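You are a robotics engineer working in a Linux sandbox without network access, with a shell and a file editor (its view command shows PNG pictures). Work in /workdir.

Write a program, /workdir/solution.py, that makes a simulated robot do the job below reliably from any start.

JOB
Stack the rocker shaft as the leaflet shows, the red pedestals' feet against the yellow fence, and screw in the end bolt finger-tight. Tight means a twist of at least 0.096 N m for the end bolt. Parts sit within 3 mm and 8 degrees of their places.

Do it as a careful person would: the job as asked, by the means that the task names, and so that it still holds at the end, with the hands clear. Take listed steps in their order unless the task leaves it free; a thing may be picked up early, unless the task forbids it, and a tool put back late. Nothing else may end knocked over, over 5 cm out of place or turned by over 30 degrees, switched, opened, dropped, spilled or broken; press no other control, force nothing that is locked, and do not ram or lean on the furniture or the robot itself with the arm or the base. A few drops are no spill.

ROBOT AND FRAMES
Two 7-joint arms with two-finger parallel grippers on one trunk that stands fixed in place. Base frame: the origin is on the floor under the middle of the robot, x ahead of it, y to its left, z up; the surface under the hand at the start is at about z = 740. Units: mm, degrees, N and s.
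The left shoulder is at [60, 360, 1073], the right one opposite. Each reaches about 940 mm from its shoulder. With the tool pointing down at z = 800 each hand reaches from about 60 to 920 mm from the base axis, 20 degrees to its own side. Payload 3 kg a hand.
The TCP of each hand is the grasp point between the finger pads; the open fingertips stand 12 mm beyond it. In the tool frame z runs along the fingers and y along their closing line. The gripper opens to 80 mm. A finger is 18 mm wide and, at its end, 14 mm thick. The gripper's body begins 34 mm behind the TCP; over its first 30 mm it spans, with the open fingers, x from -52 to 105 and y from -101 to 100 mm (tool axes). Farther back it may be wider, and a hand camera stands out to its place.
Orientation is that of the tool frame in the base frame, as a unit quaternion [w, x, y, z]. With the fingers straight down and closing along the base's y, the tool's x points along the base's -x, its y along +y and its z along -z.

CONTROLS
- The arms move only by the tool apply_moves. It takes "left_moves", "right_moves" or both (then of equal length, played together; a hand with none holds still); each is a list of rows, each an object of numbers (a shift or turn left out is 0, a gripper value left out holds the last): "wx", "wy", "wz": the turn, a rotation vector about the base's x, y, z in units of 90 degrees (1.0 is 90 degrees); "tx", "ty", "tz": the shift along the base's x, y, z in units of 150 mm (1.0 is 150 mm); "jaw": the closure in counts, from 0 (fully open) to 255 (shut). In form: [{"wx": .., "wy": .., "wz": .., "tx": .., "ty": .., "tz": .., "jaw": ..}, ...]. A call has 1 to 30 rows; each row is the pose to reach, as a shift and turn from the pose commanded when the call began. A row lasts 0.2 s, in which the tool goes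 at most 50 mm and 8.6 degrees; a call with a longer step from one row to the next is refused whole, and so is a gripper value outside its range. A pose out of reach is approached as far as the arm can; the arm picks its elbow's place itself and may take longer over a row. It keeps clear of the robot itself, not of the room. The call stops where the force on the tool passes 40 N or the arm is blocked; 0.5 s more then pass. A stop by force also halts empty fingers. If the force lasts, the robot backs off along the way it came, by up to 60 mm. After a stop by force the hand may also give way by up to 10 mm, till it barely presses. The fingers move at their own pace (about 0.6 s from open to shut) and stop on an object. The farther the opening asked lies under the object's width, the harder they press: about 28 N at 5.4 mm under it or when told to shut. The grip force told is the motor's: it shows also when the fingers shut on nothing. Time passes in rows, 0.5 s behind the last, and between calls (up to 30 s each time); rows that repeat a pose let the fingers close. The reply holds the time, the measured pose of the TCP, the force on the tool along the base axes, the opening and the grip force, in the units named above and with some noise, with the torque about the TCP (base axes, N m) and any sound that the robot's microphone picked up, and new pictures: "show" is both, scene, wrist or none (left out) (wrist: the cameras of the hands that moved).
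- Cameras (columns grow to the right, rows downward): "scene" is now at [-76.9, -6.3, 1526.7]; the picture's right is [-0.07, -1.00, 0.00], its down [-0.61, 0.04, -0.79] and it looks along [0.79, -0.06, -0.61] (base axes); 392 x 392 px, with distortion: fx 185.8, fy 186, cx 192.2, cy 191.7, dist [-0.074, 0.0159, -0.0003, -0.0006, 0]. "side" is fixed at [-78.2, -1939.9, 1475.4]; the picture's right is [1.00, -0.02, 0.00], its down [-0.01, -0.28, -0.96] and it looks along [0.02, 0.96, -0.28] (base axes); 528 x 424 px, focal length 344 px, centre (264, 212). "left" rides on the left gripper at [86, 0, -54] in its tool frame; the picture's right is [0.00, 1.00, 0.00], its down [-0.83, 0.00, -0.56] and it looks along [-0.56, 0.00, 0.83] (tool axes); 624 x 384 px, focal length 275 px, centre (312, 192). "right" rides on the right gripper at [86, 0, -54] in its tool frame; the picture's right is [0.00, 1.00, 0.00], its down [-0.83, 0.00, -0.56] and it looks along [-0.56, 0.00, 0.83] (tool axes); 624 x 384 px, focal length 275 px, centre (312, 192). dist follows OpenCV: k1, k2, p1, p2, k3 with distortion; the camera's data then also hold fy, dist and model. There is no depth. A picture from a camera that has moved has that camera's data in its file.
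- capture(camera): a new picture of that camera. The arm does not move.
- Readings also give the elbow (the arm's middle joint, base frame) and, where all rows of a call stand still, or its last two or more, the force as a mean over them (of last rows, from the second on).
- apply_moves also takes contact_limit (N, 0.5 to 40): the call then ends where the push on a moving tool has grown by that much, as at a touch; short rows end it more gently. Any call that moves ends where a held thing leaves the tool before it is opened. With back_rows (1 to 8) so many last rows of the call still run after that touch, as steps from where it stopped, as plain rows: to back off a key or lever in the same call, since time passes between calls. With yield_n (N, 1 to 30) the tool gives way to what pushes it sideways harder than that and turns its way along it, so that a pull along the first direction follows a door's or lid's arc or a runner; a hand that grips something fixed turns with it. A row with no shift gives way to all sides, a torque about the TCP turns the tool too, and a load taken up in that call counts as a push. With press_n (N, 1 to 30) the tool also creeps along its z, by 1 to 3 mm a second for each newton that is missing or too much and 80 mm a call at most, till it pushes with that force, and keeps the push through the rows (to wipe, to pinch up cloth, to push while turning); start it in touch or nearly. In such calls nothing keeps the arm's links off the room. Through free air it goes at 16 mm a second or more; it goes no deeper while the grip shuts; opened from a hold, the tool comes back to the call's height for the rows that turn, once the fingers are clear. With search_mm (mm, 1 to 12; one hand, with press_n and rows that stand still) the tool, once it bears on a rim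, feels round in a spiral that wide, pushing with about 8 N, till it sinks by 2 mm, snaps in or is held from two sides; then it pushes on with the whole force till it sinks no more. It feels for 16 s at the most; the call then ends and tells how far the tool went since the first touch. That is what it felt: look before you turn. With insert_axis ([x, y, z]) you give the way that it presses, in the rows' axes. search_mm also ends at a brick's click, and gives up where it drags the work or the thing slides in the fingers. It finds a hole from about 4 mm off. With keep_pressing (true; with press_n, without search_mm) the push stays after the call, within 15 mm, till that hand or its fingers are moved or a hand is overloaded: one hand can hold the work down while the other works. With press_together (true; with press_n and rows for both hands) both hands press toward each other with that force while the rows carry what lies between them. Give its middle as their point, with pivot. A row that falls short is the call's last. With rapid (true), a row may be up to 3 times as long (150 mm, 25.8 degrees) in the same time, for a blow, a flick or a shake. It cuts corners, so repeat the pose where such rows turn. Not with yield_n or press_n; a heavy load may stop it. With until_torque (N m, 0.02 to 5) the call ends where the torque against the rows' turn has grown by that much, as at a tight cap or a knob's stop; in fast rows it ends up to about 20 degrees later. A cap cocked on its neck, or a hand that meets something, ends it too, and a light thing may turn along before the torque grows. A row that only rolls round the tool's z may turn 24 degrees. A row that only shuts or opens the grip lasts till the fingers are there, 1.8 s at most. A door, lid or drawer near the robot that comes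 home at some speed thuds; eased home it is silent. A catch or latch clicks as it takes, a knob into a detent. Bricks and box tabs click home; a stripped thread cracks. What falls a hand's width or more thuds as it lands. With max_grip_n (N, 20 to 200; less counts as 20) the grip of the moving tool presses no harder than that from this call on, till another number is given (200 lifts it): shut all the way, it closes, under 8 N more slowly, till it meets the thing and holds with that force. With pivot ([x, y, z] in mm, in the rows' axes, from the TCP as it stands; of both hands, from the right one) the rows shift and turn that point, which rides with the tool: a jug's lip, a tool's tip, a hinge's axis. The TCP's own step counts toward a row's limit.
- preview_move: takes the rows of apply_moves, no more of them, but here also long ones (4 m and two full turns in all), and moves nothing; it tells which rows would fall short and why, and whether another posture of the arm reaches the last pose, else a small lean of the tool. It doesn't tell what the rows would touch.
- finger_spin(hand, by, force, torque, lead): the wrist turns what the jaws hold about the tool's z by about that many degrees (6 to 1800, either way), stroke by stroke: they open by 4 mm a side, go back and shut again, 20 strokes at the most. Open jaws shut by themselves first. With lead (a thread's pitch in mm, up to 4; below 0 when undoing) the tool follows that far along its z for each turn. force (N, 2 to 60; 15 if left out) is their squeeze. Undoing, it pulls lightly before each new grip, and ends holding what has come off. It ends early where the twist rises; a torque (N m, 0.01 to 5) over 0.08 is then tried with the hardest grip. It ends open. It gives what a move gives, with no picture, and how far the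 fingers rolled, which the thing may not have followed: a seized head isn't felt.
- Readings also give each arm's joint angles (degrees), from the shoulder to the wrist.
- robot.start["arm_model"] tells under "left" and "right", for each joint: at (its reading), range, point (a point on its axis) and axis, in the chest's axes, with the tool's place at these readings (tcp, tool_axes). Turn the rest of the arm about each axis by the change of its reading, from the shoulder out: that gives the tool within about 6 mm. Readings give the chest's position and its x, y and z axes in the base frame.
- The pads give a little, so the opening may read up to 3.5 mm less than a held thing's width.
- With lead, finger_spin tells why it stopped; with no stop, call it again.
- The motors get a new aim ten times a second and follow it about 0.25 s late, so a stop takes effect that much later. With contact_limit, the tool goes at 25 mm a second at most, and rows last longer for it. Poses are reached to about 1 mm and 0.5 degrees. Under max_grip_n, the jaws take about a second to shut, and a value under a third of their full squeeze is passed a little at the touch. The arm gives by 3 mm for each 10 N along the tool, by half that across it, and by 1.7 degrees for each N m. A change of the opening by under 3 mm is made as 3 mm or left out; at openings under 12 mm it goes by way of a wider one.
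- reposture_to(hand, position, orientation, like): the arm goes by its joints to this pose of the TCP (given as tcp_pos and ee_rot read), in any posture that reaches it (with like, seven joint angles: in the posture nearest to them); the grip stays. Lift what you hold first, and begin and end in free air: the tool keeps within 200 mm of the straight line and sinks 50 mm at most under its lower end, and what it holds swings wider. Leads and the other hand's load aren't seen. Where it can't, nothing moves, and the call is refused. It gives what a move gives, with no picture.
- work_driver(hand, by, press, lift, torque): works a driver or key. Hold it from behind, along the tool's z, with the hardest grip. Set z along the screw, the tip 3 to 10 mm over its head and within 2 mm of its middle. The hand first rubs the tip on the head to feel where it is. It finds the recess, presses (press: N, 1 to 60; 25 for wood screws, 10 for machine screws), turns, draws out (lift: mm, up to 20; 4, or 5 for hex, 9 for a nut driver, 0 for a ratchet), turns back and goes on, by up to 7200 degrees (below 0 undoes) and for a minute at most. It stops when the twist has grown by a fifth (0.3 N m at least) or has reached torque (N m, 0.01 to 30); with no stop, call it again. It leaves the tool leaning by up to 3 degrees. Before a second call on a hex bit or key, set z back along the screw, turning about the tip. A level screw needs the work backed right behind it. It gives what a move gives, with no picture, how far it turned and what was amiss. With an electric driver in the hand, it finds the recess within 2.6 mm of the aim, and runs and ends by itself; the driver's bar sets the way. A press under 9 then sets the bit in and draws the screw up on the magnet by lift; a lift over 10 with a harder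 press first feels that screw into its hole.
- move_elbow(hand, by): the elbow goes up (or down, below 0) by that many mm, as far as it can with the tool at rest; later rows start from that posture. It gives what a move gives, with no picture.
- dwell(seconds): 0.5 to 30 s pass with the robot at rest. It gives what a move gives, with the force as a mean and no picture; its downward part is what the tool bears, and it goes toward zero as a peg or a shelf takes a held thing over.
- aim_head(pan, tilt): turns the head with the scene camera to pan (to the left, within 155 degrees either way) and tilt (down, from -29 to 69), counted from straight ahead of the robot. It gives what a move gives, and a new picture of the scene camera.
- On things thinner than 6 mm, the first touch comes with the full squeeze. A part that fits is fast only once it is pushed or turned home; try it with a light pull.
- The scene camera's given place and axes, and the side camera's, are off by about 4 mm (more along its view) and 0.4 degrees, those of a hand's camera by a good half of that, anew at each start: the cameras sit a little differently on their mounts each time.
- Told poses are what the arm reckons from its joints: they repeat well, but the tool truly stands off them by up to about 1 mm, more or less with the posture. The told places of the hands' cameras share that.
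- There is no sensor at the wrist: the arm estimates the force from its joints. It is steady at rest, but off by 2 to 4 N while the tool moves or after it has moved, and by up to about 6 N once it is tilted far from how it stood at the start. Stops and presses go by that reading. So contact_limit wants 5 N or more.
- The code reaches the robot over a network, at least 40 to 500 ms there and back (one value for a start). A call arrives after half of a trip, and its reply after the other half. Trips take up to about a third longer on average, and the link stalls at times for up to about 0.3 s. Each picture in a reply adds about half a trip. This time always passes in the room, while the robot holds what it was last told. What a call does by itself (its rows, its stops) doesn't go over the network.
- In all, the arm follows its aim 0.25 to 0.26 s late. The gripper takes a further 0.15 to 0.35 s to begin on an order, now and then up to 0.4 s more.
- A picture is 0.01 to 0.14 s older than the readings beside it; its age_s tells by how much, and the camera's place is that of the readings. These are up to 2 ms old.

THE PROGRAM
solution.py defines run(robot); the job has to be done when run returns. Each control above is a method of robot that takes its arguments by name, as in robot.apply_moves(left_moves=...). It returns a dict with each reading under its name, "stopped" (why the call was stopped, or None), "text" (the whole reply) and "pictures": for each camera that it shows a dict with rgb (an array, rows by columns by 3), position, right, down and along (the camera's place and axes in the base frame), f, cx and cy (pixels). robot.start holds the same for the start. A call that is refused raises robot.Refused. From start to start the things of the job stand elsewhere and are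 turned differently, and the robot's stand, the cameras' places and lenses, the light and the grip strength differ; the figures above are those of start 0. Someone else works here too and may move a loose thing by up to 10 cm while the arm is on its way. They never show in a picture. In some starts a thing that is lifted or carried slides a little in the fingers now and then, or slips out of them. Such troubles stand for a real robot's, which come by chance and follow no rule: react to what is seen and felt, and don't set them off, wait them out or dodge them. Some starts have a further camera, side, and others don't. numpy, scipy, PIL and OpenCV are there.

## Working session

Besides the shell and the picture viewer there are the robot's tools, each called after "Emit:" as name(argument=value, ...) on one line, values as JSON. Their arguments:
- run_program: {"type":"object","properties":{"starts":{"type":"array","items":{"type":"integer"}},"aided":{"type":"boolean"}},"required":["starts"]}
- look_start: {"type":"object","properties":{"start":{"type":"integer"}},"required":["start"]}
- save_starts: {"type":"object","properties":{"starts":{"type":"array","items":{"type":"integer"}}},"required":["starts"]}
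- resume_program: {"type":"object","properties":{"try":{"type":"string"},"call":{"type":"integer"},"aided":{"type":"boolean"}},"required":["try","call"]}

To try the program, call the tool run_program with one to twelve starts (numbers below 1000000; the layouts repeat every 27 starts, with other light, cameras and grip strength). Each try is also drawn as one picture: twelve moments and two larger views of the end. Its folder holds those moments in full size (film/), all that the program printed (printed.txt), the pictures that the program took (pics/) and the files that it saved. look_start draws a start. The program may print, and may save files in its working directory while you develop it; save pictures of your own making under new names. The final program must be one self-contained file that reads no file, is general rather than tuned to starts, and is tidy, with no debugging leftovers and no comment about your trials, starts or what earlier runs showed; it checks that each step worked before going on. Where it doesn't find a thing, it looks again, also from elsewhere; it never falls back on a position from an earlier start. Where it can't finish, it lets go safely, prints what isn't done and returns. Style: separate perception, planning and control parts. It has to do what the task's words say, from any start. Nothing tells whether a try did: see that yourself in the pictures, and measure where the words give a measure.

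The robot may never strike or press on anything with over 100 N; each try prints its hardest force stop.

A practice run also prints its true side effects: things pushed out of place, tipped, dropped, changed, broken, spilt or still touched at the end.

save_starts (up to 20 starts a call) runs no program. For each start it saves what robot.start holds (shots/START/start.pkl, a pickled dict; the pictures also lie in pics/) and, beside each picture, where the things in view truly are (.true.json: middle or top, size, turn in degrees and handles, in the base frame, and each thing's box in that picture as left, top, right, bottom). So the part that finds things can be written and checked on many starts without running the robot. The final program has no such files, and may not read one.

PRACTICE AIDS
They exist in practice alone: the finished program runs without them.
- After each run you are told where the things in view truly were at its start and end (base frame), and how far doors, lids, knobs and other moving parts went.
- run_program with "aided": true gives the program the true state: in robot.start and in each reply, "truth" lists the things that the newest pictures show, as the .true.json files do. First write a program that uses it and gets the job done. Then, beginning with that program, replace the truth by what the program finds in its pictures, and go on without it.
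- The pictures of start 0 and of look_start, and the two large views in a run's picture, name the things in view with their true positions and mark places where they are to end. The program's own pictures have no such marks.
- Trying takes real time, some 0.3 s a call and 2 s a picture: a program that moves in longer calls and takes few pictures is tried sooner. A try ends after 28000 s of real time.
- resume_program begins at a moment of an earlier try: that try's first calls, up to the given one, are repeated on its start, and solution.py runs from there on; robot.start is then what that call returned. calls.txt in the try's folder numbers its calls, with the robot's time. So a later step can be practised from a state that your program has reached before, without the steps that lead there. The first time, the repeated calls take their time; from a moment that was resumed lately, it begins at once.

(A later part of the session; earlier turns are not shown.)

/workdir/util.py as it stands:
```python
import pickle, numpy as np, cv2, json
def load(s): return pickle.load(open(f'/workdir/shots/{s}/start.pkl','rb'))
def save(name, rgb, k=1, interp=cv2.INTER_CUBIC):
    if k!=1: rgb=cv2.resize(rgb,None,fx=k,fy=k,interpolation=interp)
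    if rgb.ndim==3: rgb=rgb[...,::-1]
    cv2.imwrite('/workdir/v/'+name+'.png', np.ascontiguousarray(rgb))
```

View /workdir/v/a.png

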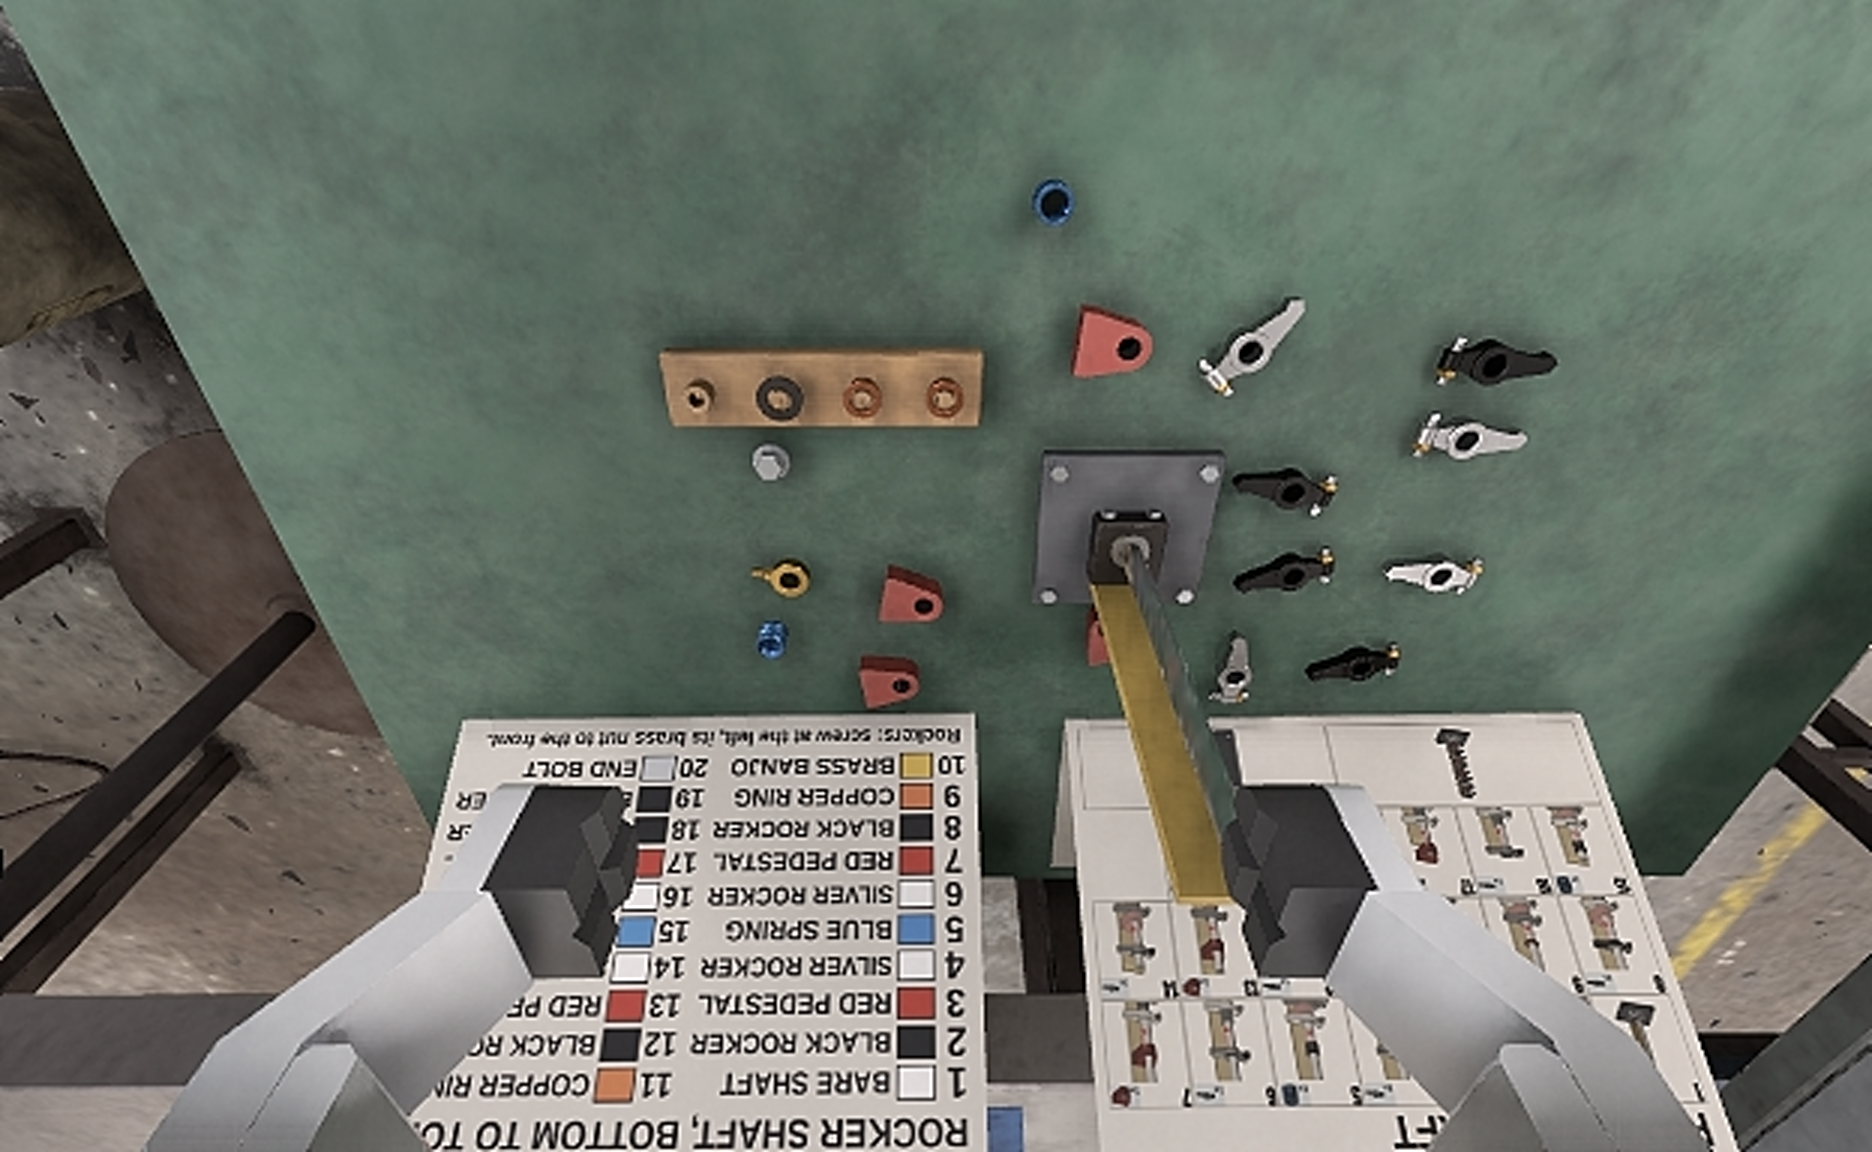

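View /workdir/v/b.png

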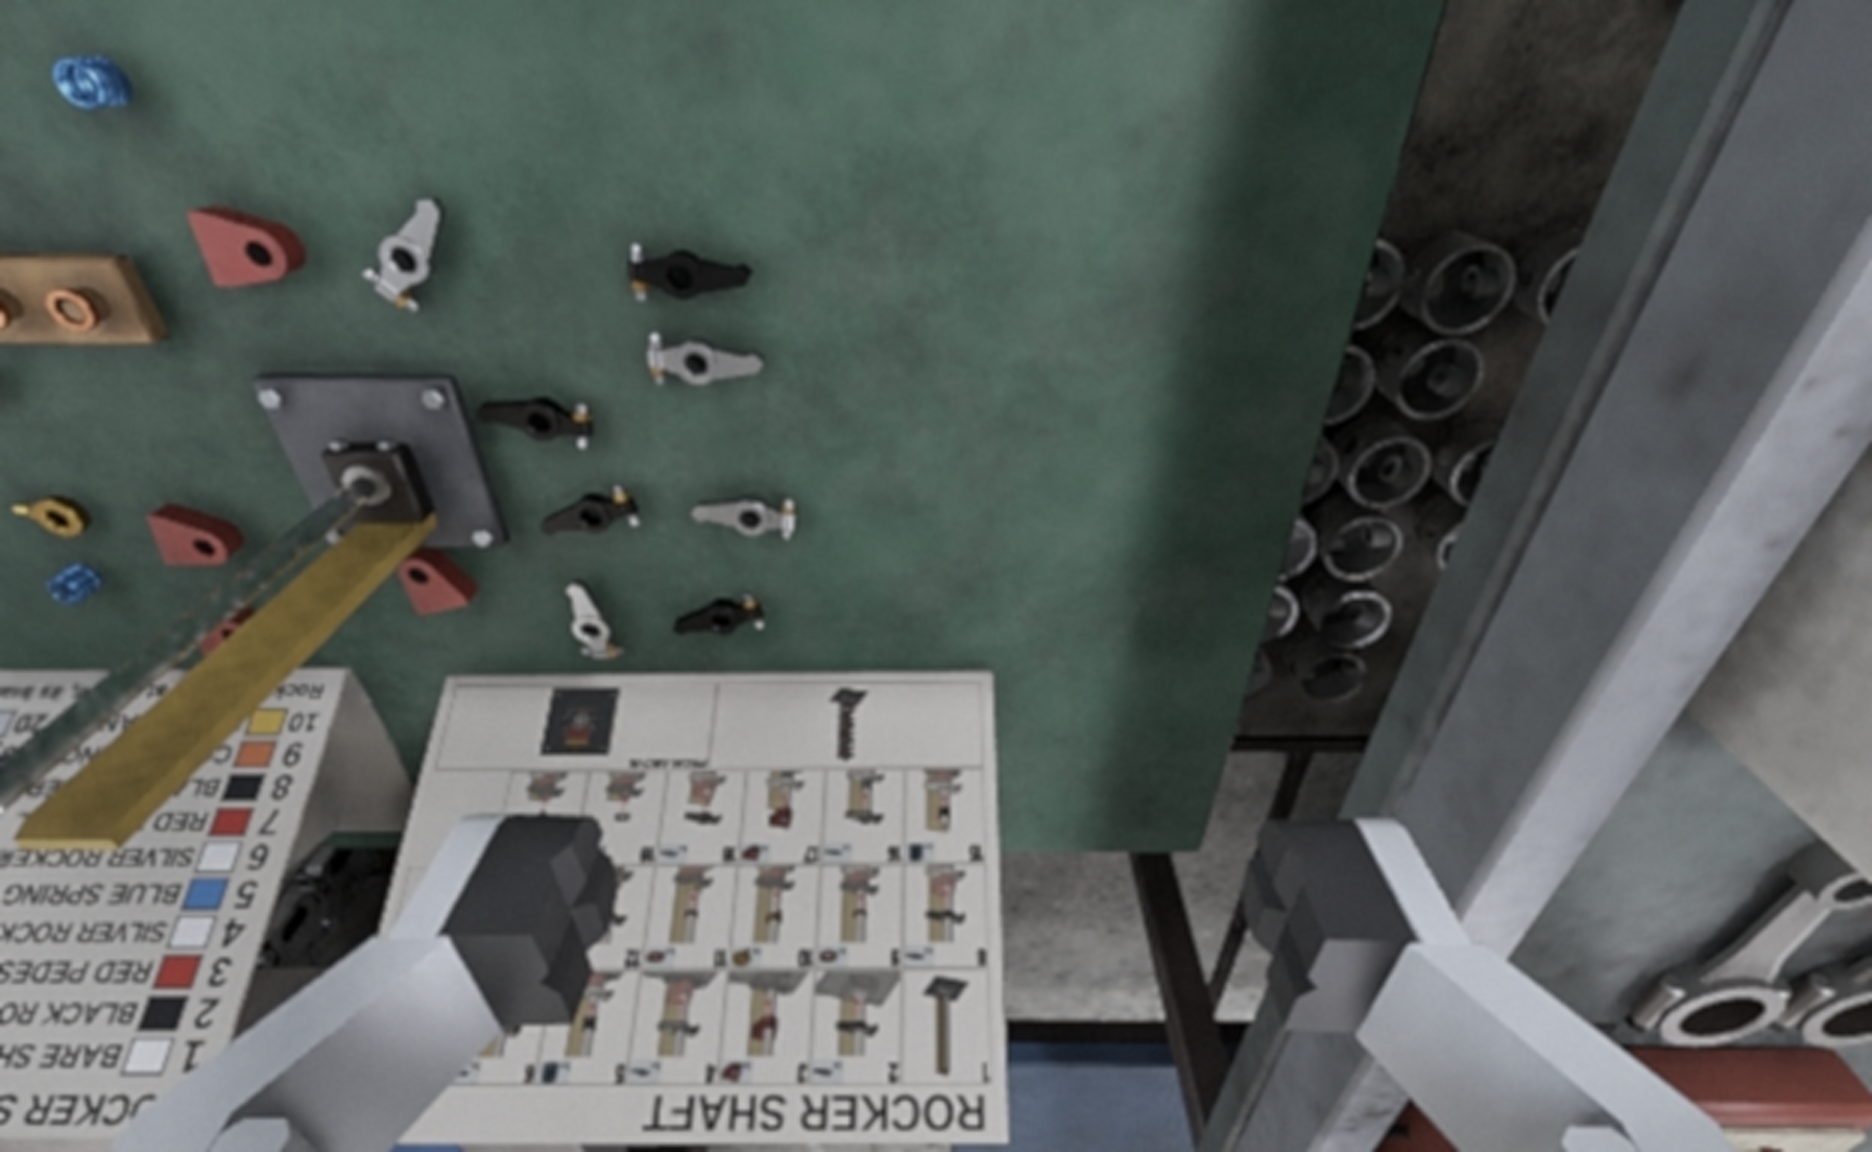

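View /workdir/v/c.png

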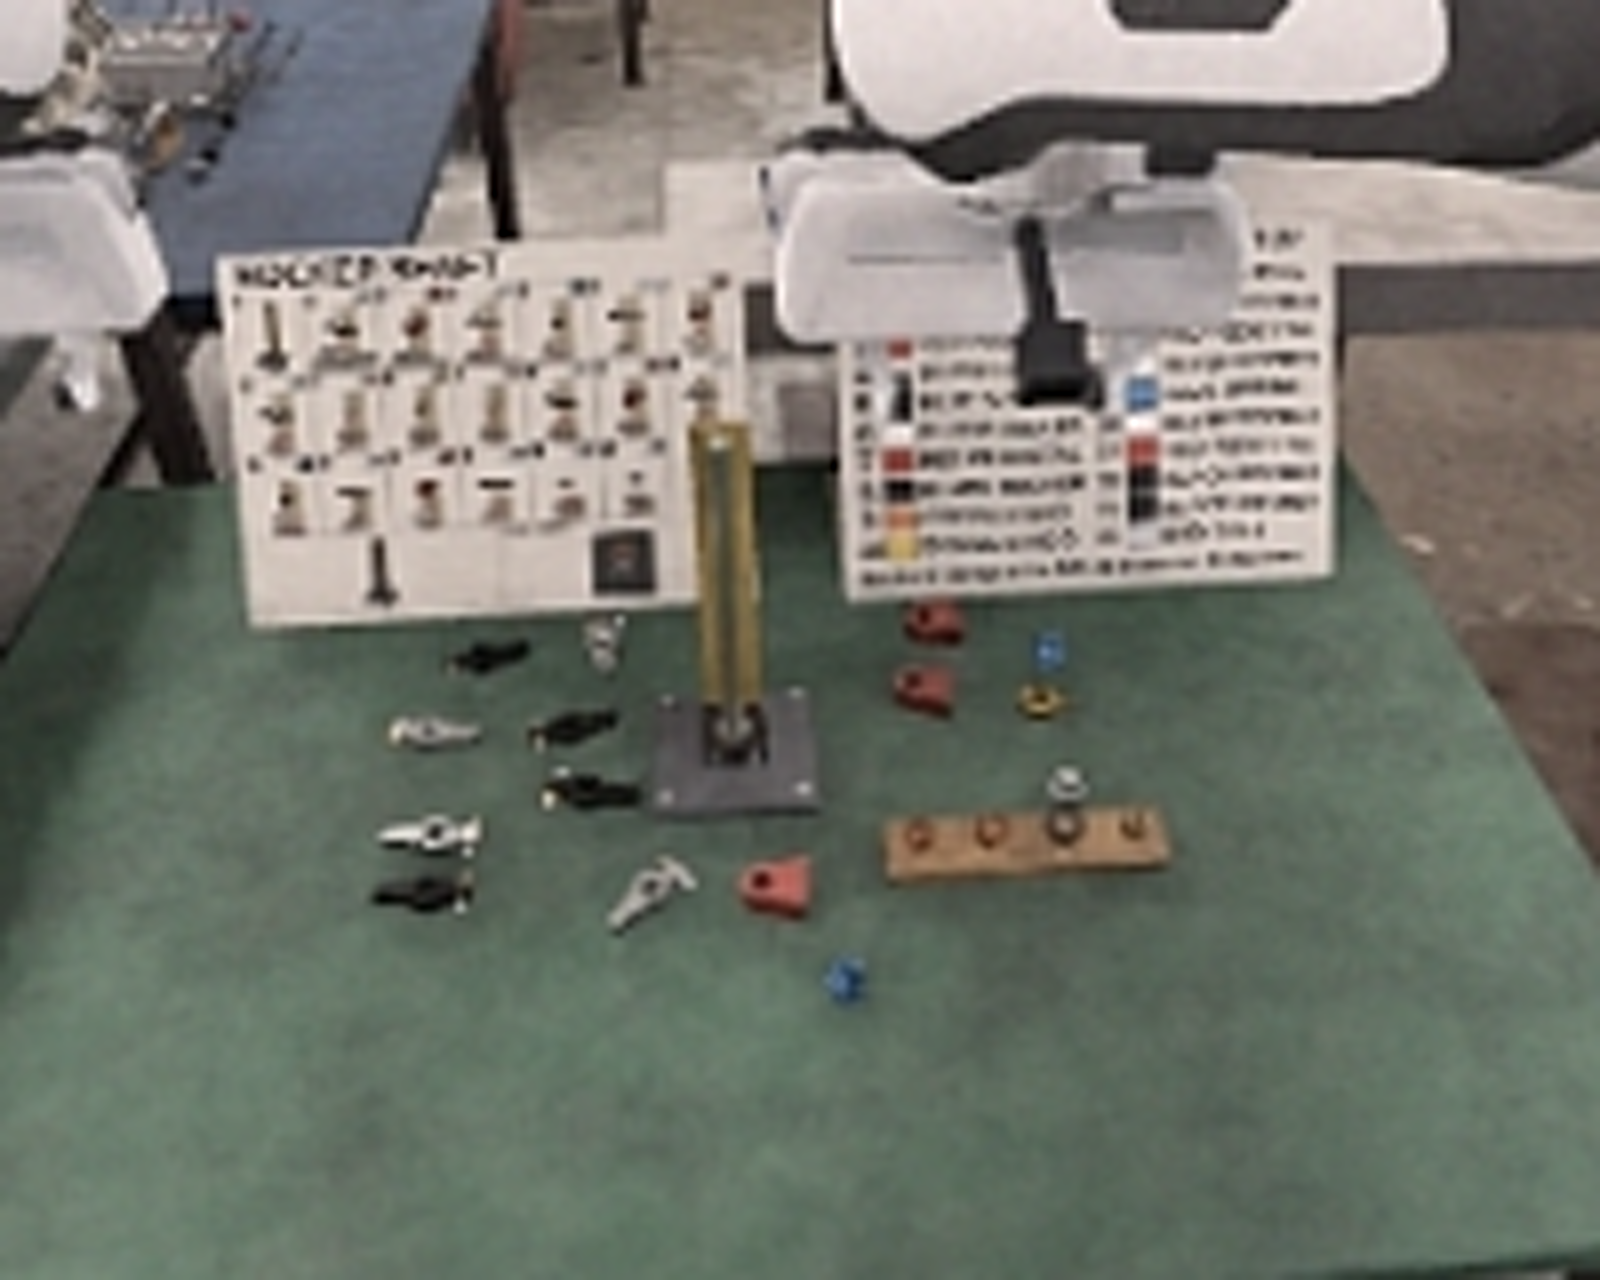

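```bash
cd /workdir; python3 -c "
from util import *
ims=[]
for s in range(20):
    d=load(s); p=d['pictures']
    print(s,list(p),d['left_tcp_pos'],d['right_tcp_pos'],d['left_ee_rot'],d['right_ee_rot'],d['chest position'],d['head pan, tilt'],p['right']['f'],p['right']['rgb'].shape,p['left']['f'],p['scene']['rgb'].shape, p['scene']['f'], [k for k in p['right'] if k not in ('rgb','position','right','down','along','f','cx','cy','age_s')])
    ims.append(cv2.resize(p['scene']['rgb'][120:280,90:300],(420,320),interpolation=cv2.INTER_CUBIC))
save('a',np.vstack([np.hstack(ims[i*4:i*4+4]) for i in range(5)]))
ims=[cv2.resize(load(s)['pictures']['right']['rgb'],(624,384)) for s in range(1,13)]
save('b',np.vstack([np.hstack(ims[i*3:i*3+3]) for i in range(4)]))
"
```

```text
0 ['scene', 'right', 'left', 'side'] [552.1, 352.7, 1171.3] [502.2, -131.8, 1179.0] [0.0, 0.001, 1.0, 0.0] [0.0, 0.001, 1.0, 0.0] [-0.0, 0.2, 1073.0] [-4.2, 37.9] 275.0 (384, 624, 3) 275.0 (392, 392, 3) 185.8 []
1 ['scene', 'right', 'left', 'side'] [560.3, 247.2, 1169.2] [564.6, -234.3, 1208.6] [0.0, 0.0, 1.0, 0.0] [0.0, 0.0, 1.0, 0.0] [-0.0, -0.1, 1073.0] [-9.5, 42.9] 275.0 (384, 624, 3) 275.0 (392, 392, 3) 175.5 []
2 ['scene', 'right', 'left', 'side'] [540.6, 317.8, 1164.8] [620.4, -234.6, 1217.9] [0.0, 0.0, 1.0, 0.0] [0.0, 0.001, 1.0, 0.0] [-0.1, -0.2, 1072.9] [-8.2, 45.3] 275.0 (384, 624, 3) 275.0 (392, 392, 3) 195.8 []
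3 ['scene', 'right', 'left', 'side'] [506.2, 230.6, 1124.2] [612.3, -150.7, 1158.2] [0.0, 0.001, 1.0, 0.0] [0.0, 0.001, 1.0, 0.0] [0.1, -0.0, 1072.9] [-3.4, 48.6] 275.0 (384, 624, 3) 275.0 (392, 392, 3) 210.1 []
4 ['scene', 'right', 'left', 'side'] [546.4, 335.8, 1129.4] [602.9, -86.8, 1138.6] [0.0, 0.001, 1.0, 0.0] [0.0, 0.0, 1.0, 0.0] [-0.1, 0.0, 1073.0] [13.1, 48.6] 275.0 (384, 624, 3) 275.0 (392, 392, 3) 165.1 []
5 ['scene', 'right', 'left', 'side'] [622.0, 250.2, 1180.6] [521.9, -170.7, 1141.8] [0.0, 0.001, 1.0, 0.0] [0.0, 0.001, 1.0, 0.0] [0.1, 0.0, 1072.9] [-8.8, 45.3] 275.0 (384, 624, 3) 275.0 (392, 392, 3) 173.8 []
6 ['scene', 'right', 'left', 'side'] [525.4, 261.1, 1132.3] [584.3, -259.8, 1220.3] [-0.001, 0.001, 1.0, 0.0] [-0.001, 0.001, 1.0, 0.001] [0.0, -0.2, 1073.0] [-6.8, 36.3] 275.0 (384, 624, 3) 275.0 (392, 392, 3) 223.7 []
7 ['scene', 'right', 'left', 'side'] [489.8, 274.9, 1188.8] [501.8, -198.9, 1142.6] [0.0, 0.001, 1.0, 0.0] [0.0, 0.0, 1.0, 0.0] [0.0, 0.0, 1073.1] [-5.3, 36.3] 275.0 (384, 624, 3) 275.0 (392, 392, 3) 225.4 []
8 ['scene', 'right', 'left', 'side'] [489.7, 279.0, 1200.9] [536.5, -170.3, 1128.7] [0.0, 0.0, 1.0, 0.0] [0.0, 0.0, 1.0, 0.0] [0.0, -0.1, 1073.0] [3.0, 53.8] 275.0 (384, 624, 3) 275.0 (392, 392, 3) 211.5 []
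9 ['scene', 'right', 'left', 'side'] [522.3, 218.6, 1200.2] [515.5, -261.9, 1180.7] [0.001, 0.001, 1.0, 0.0] [0.001, 0.001, 1.0, 0.0] [-0.1, 0.0, 1073.1] [-13.3, 44.6] 275.0 (384, 624, 3) 275.0 (392, 392, 3) 178.1 []
10 ['scene', 'right', 'left', 'side'] [489.0, 341.5, 1215.2] [535.9, -69.0, 1191.7] [0.0, 0.001, 1.0, 0.0] [0.0, 0.0, 1.0, 0.0] [0.1, 0.0, 1072.8] [-3.4, 51.5] 275.0 (384, 624, 3) 275.0 (392, 392, 3) 196.6 []
11 ['scene', 'right', 'left', 'side'] [486.7, 215.3, 1146.5] [569.5, -235.4, 1140.5] [0.0, 0.001, 1.0, 0.0] [0.0, 0.0, 1.0, 0.0] [-0.1, 0.1, 1072.9] [1.3, 46.4] 275.0 (384, 624, 3) 275.0 (392, 392, 3) 172.7 []
12 ['scene', 'right', 'left', 'side'] [539.7, 412.8, 1175.2] [642.1, -158.1, 1136.3] [0.0, 0.001, 1.0, 0.0] [0.001, 0.001, 1.0, 0.0] [-0.1, 0.0, 1073.1] [-5.7, 40.8] 275.0 (384, 624, 3) 275.0 (392, 392, 3) 226.7 []
13 ['scene', 'right', 'left', 'side'] [577.1, 310.0, 1210.7] [473.3, -105.3, 1219.4] [0.0, 0.0, 1.0, 0.0] [0.0, 0.0, 1.0, -0.001] [-0.1, 0.1, 1073.0] [-2.3, 43.8] 275.0 (384, 624, 3) 275.0 (392, 392, 3) 204.1 []
14 ['scene', 'right', 'left', 'side'] [536.3, 425.0, 1128.7] [609.0, -64.7, 1215.8] [0.0, 0.001, 1.0, 0.0] [0.0, 0.001, 1.0, 0.001] [-0.0, 0.0, 1073.3] [11.7, 43.3] 275.0 (384, 624, 3) 275.0 (392, 392, 3) 179.9 []
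15 ['scene', 'right', 'left', 'side'] [561.2, 260.4, 1170.9] [527.5, -173.4, 1127.5] [-0.001, 0.0, 1.0, 0.0] [0.0, 0.0, 1.0, 0.0] [-0.0, 0.0, 1072.9] [-6.0, 46.2] 275.0 (384, 624, 3) 275.0 (392, 392, 3) 195.7 []
16 ['scene', 'right', 'left', 'side'] [513.2, 314.9, 1125.3] [533.0, -113.9, 1168.8] [0.0, 0.0, 1.0, 0.0] [0.0, 0.0, 1.0, 0.0] [0.0, 0.1, 1073.2] [-0.6, 43.4] 275.0 (384, 624, 3) 275.0 (392, 392, 3) 217.5 []
17 ['scene', 'right', 'left', 'side'] [593.5, 272.6, 1209.3] [582.7, -235.6, 1157.4] [0.0, 0.0, 1.0, 0.0] [-0.001, 0.0, 1.0, -0.001] [-0.1, -0.1, 1072.9] [-11.4, 49.5] 275.0 (384, 624, 3) 275.0 (392, 392, 3) 223.7 []
18 ['scene', 'right', 'left', 'side'] [521.3, 395.3, 1115.1] [618.6, -49.7, 1189.2] [0.001, -0.001, 1.0, 0.0] [0.0, 0.0, 1.0, -0.001] [-0.1, 0.1, 1072.9] [-1.6, 51.2] 275.0 (384, 624, 3) 275.0 (392, 392, 3) 199.8 []
19 ['scene', 'right', 'left', 'side'] [551.6, 304.6, 1219.7] [563.2, -71.4, 1118.9] [0.0, 0.0, 1.0, 0.0] [0.0, 0.001, 1.0, 0.0] [0.1, -0.0, 1073.2] [3.5, 53.4] 275.0 (384, 624, 3) 275.0 (392, 392, 3) 189.4 []
```

View /workdir/v/a.png

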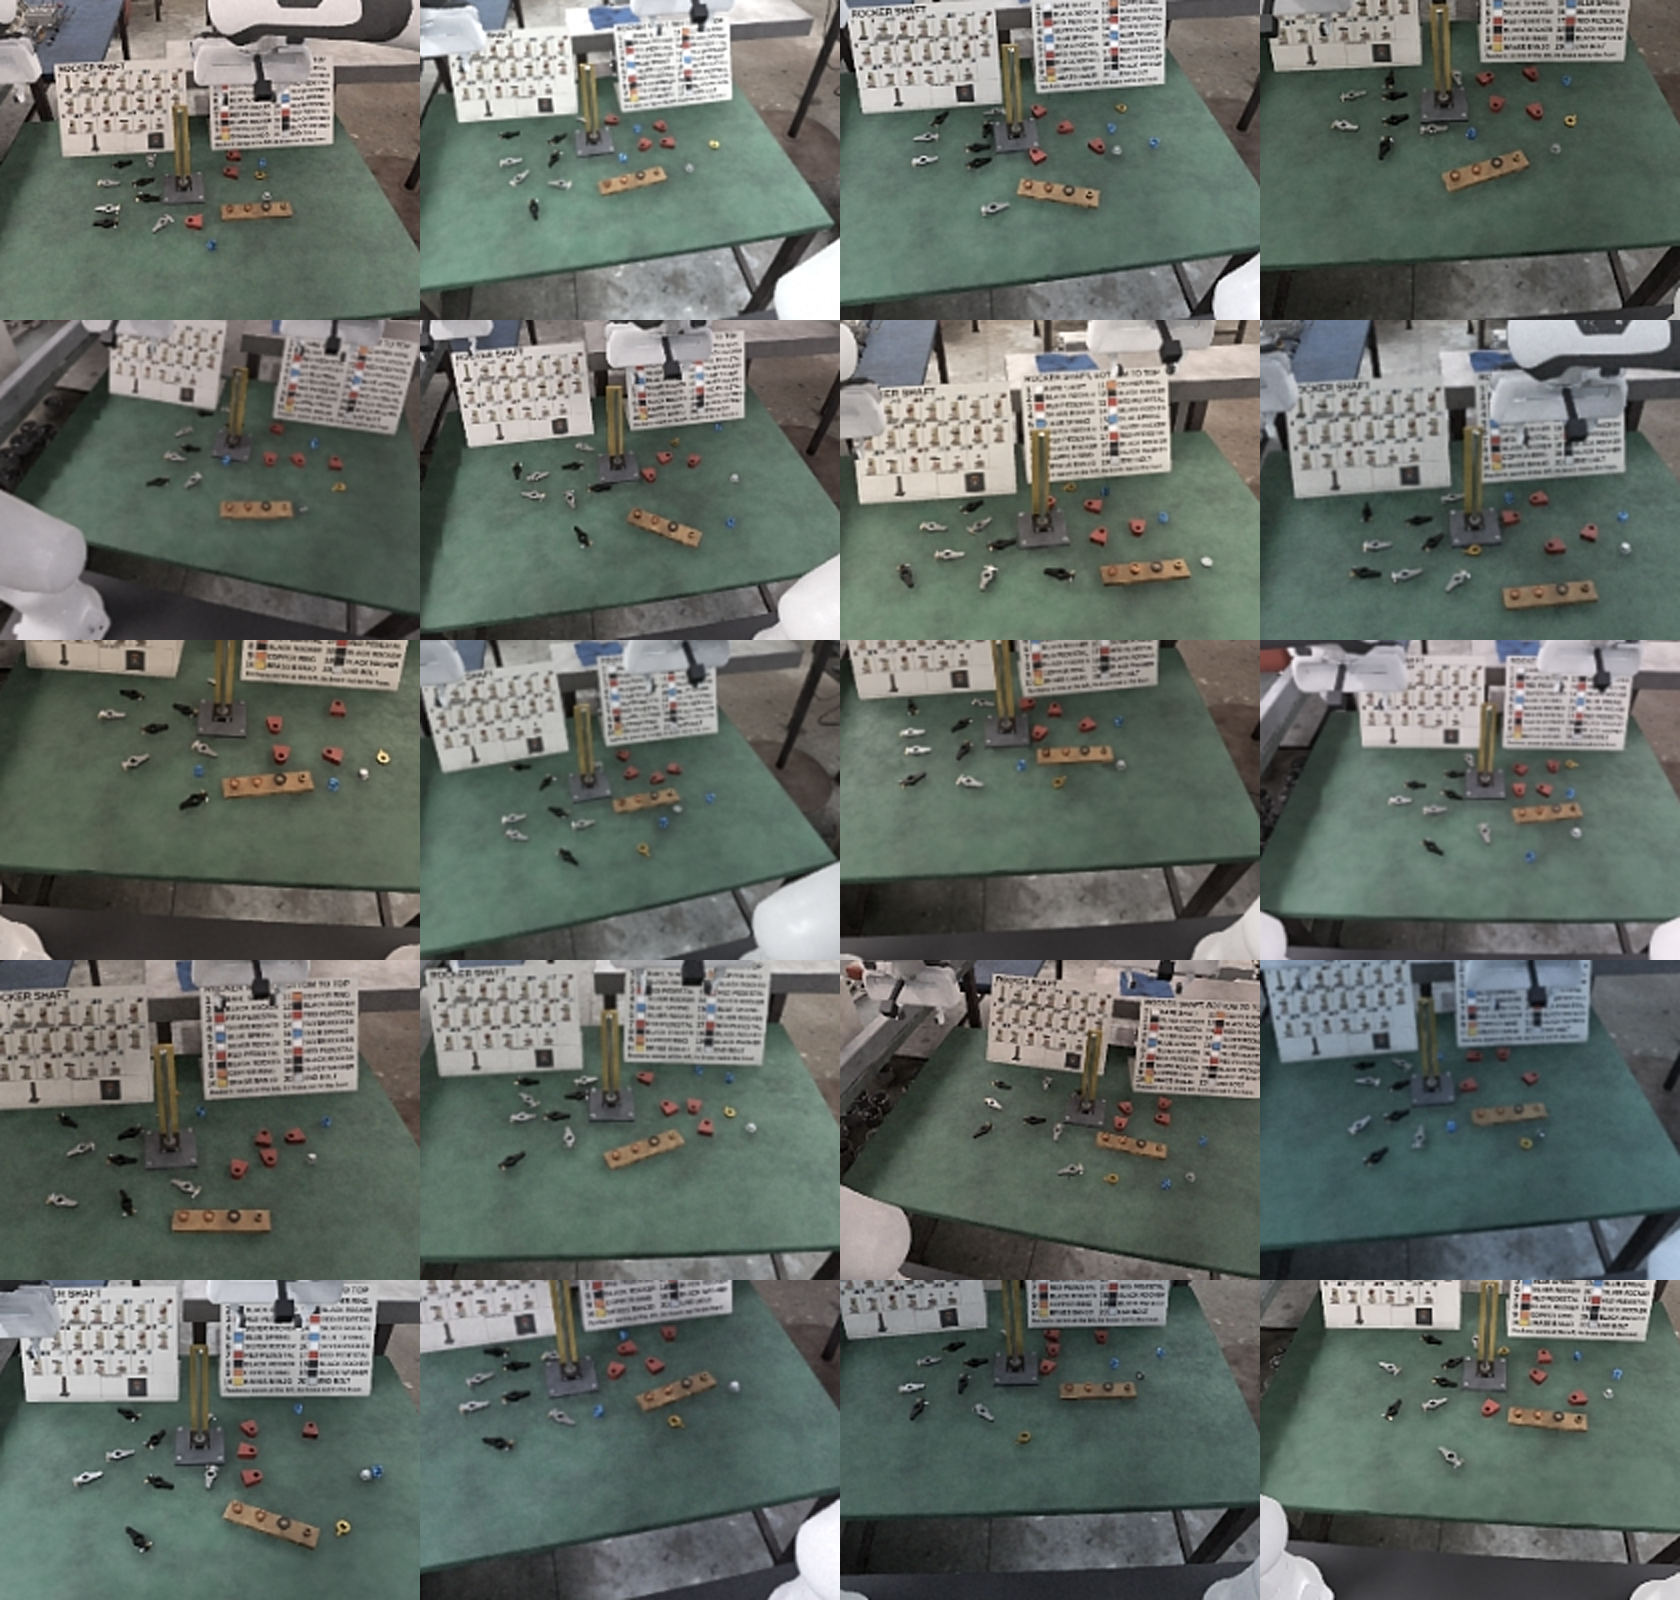

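View /workdir/v/b.png

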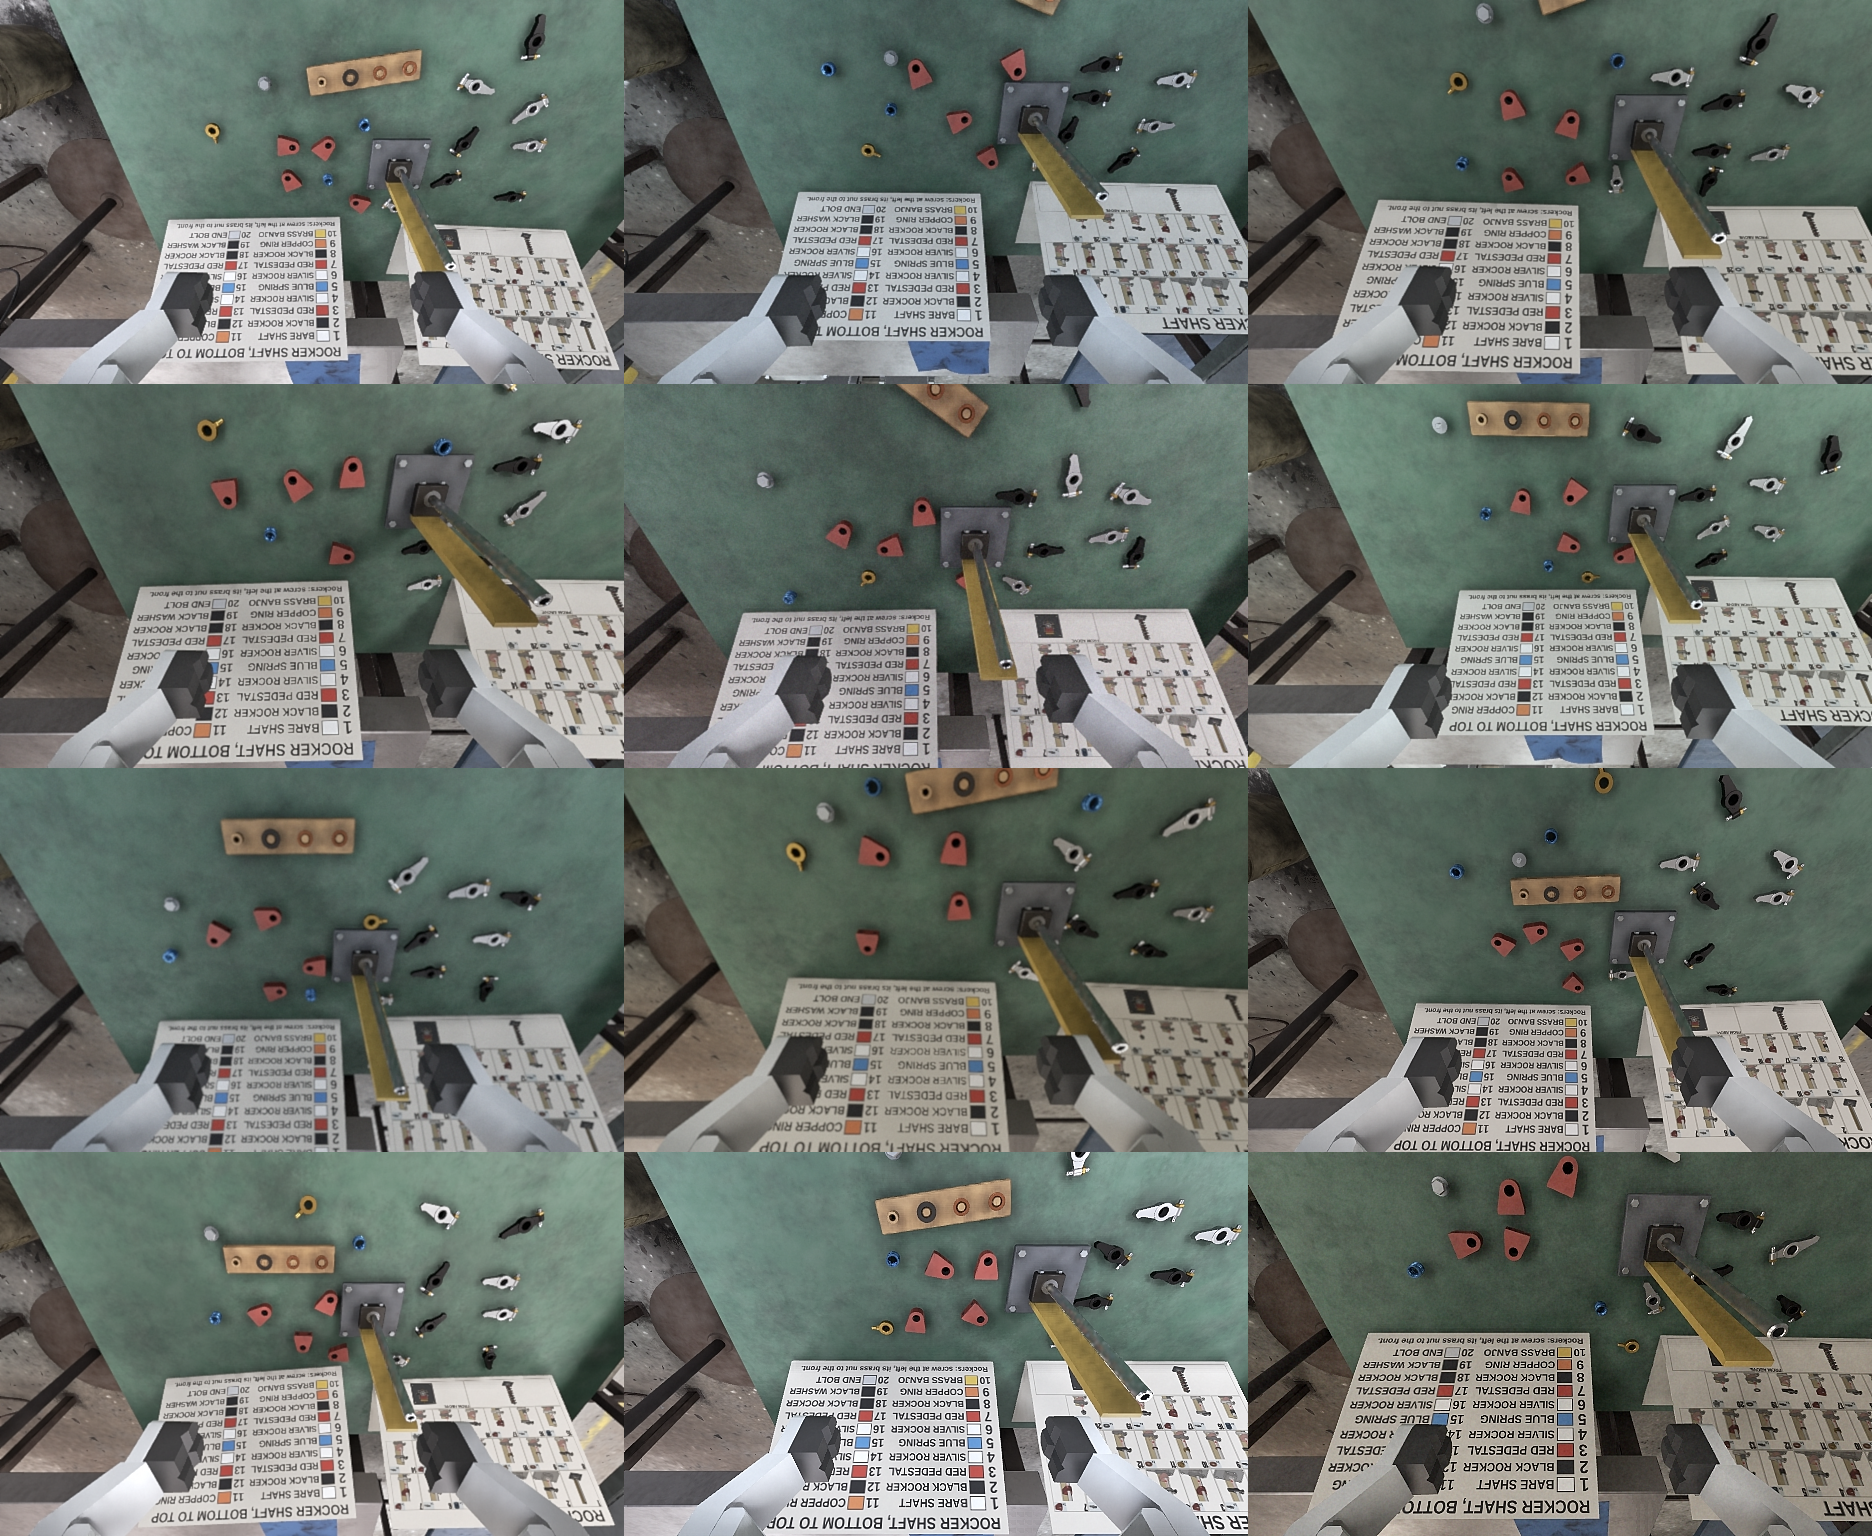

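```bash
cd /workdir; python3 -c "
from util import *
import collections,glob
names=collections.Counter(); ex={}
for s in range(20):
    seen={}
    for f in glob.glob(f'shots/{s}/pics/*.true.json'):
        j=json.load(open(f))
        for t in j['things']:
            seen[(t['name'],tuple(t.get('centre',t.get('top',[0]))))]=t
    for k,t in seen.items(): names[k[0]]+=1; ex[k[0]]=t
    print(s,len(seen),j.keys())
print(names)
for k,t in ex.items(): print(t)
"
```

```text
0 16 dict_keys(['time_s', 'things'])
1 16 dict_keys(['time_s', 'things'])
2 16 dict_keys(['time_s', 'things'])
3 16 dict_keys(['time_s', 'things'])
4 16 dict_keys(['time_s', 'things'])
5 16 dict_keys(['time_s', 'things'])
6 16 dict_keys(['time_s', 'things'])
7 16 dict_keys(['time_s', 'things'])
8 16 dict_keys(['time_s', 'things'])
9 16 dict_keys(['time_s', 'things'])
10 16 dict_keys(['time_s', 'things'])
11 16 dict_keys(['time_s', 'things'])
12 16 dict_keys(['time_s', 'things'])
13 16 dict_keys(['time_s', 'things'])
14 16 dict_keys(['time_s', 'things'])
15 16 dict_keys(['time_s', 'things'])
16 16 dict_keys(['time_s', 'things'])
17 16 dict_keys(['time_s', 'things'])
18 16 dict_keys(['time_s', 'things'])
19 16 dict_keys(['time_s', 'things'])
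Counter({'rocker pedestal': 80, 'intake rocker': 80, 'exhaust rocker': 64, 'spacer spring': 38, 'copper ring': 37, 'oil feed banjo': 20, 'end bolt': 1})
{'name': 'exhaust rocker', 'centre': [696.0, 90.0, 747.0], 'size': [69.0, 28.0, 14.0], 'yaw': -61.0, 'tilt': 0, 'foot_top_z': [740.0, 754.0], 'box': [194, 128, 223, 153]}
{'name': 'rocker pedestal', 'centre': [739.0, -166.0, 749.0], 'size': [38.0, 44.0, 18.0], 'yaw': 99.0, 'tilt': 0, 'foot_top_z': [740.0, 758.0], 'box': [72, 149, 99, 170]}
{'name': 'intake rocker', 'centre': [790.0, 33.0, 747.0], 'size': [69.0, 28.0, 14.0], 'yaw': 179.0, 'tilt': 0, 'foot_top_z': [740.0, 754.0], 'box': [181, 166, 199, 194]}
{'name': 'spacer spring', 'centre': [747.0, -265.0, 750.0], 'size': [21.0, 21.0, 20.0], 'yaw': -145.0, 'tilt': 0, 'foot_top_z': [740.0, 760.0], 'box': [35, 158, 53, 170]}
{'name': 'copper ring', 'centre': [512.0, -137.0, 766.0], 'size': [23.0, 23.0, 5.0], 'yaw': -99.0, 'tilt': 0, 'foot_top_z': [764.0, 769.0], 'box': [27, 31, 45, 48]}
{'name': 'oil feed banjo', 'centre': [756.0, -46.0, 745.0], 'size': [27.0, 42.0, 10.0], 'yaw': -159.0, 'tilt': 0, 'foot_top_z': [740.0, 750.0], 'box': [143, 162, 158, 174]}
{'name': 'end bolt', 'centre': [457.0, -131.0, 752.0], 'size': [24.0, 24.0, 22.0], 'yaw': 20.0, 'tilt': 109, 'foot_top_z': [737.0, 767.0]}
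```

Emit:
save_starts(starts=[20,21,22,23,24,25,26])

```text
shots/20: start.pkl, pics/000_scene.true.json, pics/000_right.true.json, pics/000_left.true.json, pics/000_side.true.json
shots/21: start.pkl, pics/000_scene.true.json, pics/000_right.true.json, pics/000_left.true.json, pics/000_side.true.json
shots/22: start.pkl, pics/000_scene.true.json, pics/000_right.true.json, pics/000_left.true.json, pics/000_side.true.json
shots/23: start.pkl, pics/000_scene.true.json, pics/000_right.true.json, pics/000_left.true.json, pics/000_side.true.json
shots/24: start.pkl, pics/000_scene.true.json, pics/000_right.true.json, pics/000_left.true.json, pics/000_side.true.json
shots/25: start.pkl, pics/000_scene.true.json, pics/000_right.true.json, pics/000_left.true.json, pics/000_side.true.json
shots/26: start.pkl, pics/000_scene.true.json, pics/000_right.true.json, pics/000_left.true.json, pics/000_side.true.json
```

```bash
cd /workdir; cat >> util.py <<'E'
def project(cam,P):
    P=np.asarray(P,float)-cam['position']
    x=P@cam['right']; y=P@cam['down']; z=P@cam['along']
    u=x/z; v=y/z
    if 'dist' in cam:
        k1,k2,p1,p2,k3=cam['dist']; r2=u*u+v*v; s=1+k1*r2+k2*r2*r2+k3*r2**3
        u,v=u*s+2*p1*u*v+p2*(r2+2*u*u), v*s+p1*(r2+2*v*v)+2*p2*u*v
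    return np.stack([cam['cx']+cam['f']*u, cam['cy']+cam.get('fy',cam['f'])*v],-1)
def ortho(cam,x0,x1,y0,y1,z,res=1.0):
    xs=np.arange(x1,x0,-res); ys=np.arange(y1,y0,-res)
    X,Y=np.meshgrid(xs,ys,indexing='ij')
    uv=project(cam,np.stack([X,Y,np.full_like(X,z)],-1)).astype(np.float32)-0.5
    return cv2.remap(cam['rgb'],uv[...,0],uv[...,1],cv2.INTER_CUBIC)
def truth(s):
    import glob
    seen={}
    for f in glob.glob(f'/workdir/shots/{s}/pics/*.true.json'):
        for t in json.load(open(f))['things']: seen[(t['name'],tuple(t['centre']))]=t
    return list(seen.values())
E
python3 -c "
from util import *
ims=[]
for s in range(27):
    d=load(s); p=d['pictures']
    T=truth(s)
    for t in T:
        if t['tilt']!=0 or t['name'] not in ('rocker pedestal','intake rocker','exhaust rocker','spacer spring','copper ring','oil feed banjo'): print(s,t)
    c=np.array([t['centre'] for t in T]); print(s,c.min(0),c.max(0), 'side' in p)
    a=ortho(p['right'],380,930,-420,330,750,1.6); b=ortho(p['scene'],380,930,-420,330,750,1.6)
    m=a.sum(2)==0; a[m]=b[m]
    cv2.putText(a,str(s),(5,25),0,0.8,(255,255,0),2)
    ims.append(a)
ims.append(ims[0]*0)
save('a',np.vstack([np.hstack(ims[i*4:i*4+4]) for i in range(4)]))
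save('b',np.vstack([np.hstack(ims[i*4:i*4+4]) for i in range(4,7)]))
"
```

```text
0 [ 497. -254.  745.] [844. 225. 766.] True
1 [ 520. -430.  745.] [877. 211. 766.] True
2 [ 469. -422.  745.] [817. 198. 766.] True
3 [ 467. -337.  745.] [812. 247. 766.] True
4 {'name': 'end bolt', 'centre': [457.0, -131.0, 752.0], 'size': [24.0, 24.0, 22.0], 'yaw': 20.0, 'tilt': 109, 'foot_top_z': [737.0, 767.0]}
4 [ 457. -232.  745.] [839. 289. 752.] True
5 [ 427. -470.  745.] [791. 210. 766.] True
6 [ 543. -408.  745.] [860. 220. 766.] True
7 [ 491. -475.  745.] [821. 154. 766.] True
8 [ 413. -379.  745.] [784. 273. 766.] True
9 [ 436. -444.  745.] [826. 131. 766.] True
10 [ 522. -265.  745.] [827. 312. 766.] True
11 [ 399. -340.  745.] [765. 200. 766.] True
12 [ 455. -391.  745.] [863. 257. 766.] True
13 [ 523. -342.  745.] [842. 235. 766.] True
14 [ 475. -297.  745.] [810. 338. 766.] True
15 [ 491. -287.  745.] [846. 189. 766.] True
16 [ 402. -414.  745.] [791. 255. 766.] True
17 [ 517. -326.  745.] [838. 181. 766.] True
18 [ 474. -359.  745.] [851. 323. 766.] True
19 [ 389. -367.  745.] [790. 267. 766.] True
20 [ 511. -238.  747.] [780. 246. 766.] True
21 [ 521. -487.  745.] [855. 132. 766.] True
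22 [ 490. -265.  745.] [789. 369. 766.] True
23 [ 477. -457.  745.] [786. 182. 766.] True
24 [ 553. -317.  745.] [863. 216. 766.] True
25 [ 472. -333.  745.] [833. 206. 750.] True
26 [ 487. -470.  745.] [814. 149. 766.] True
```

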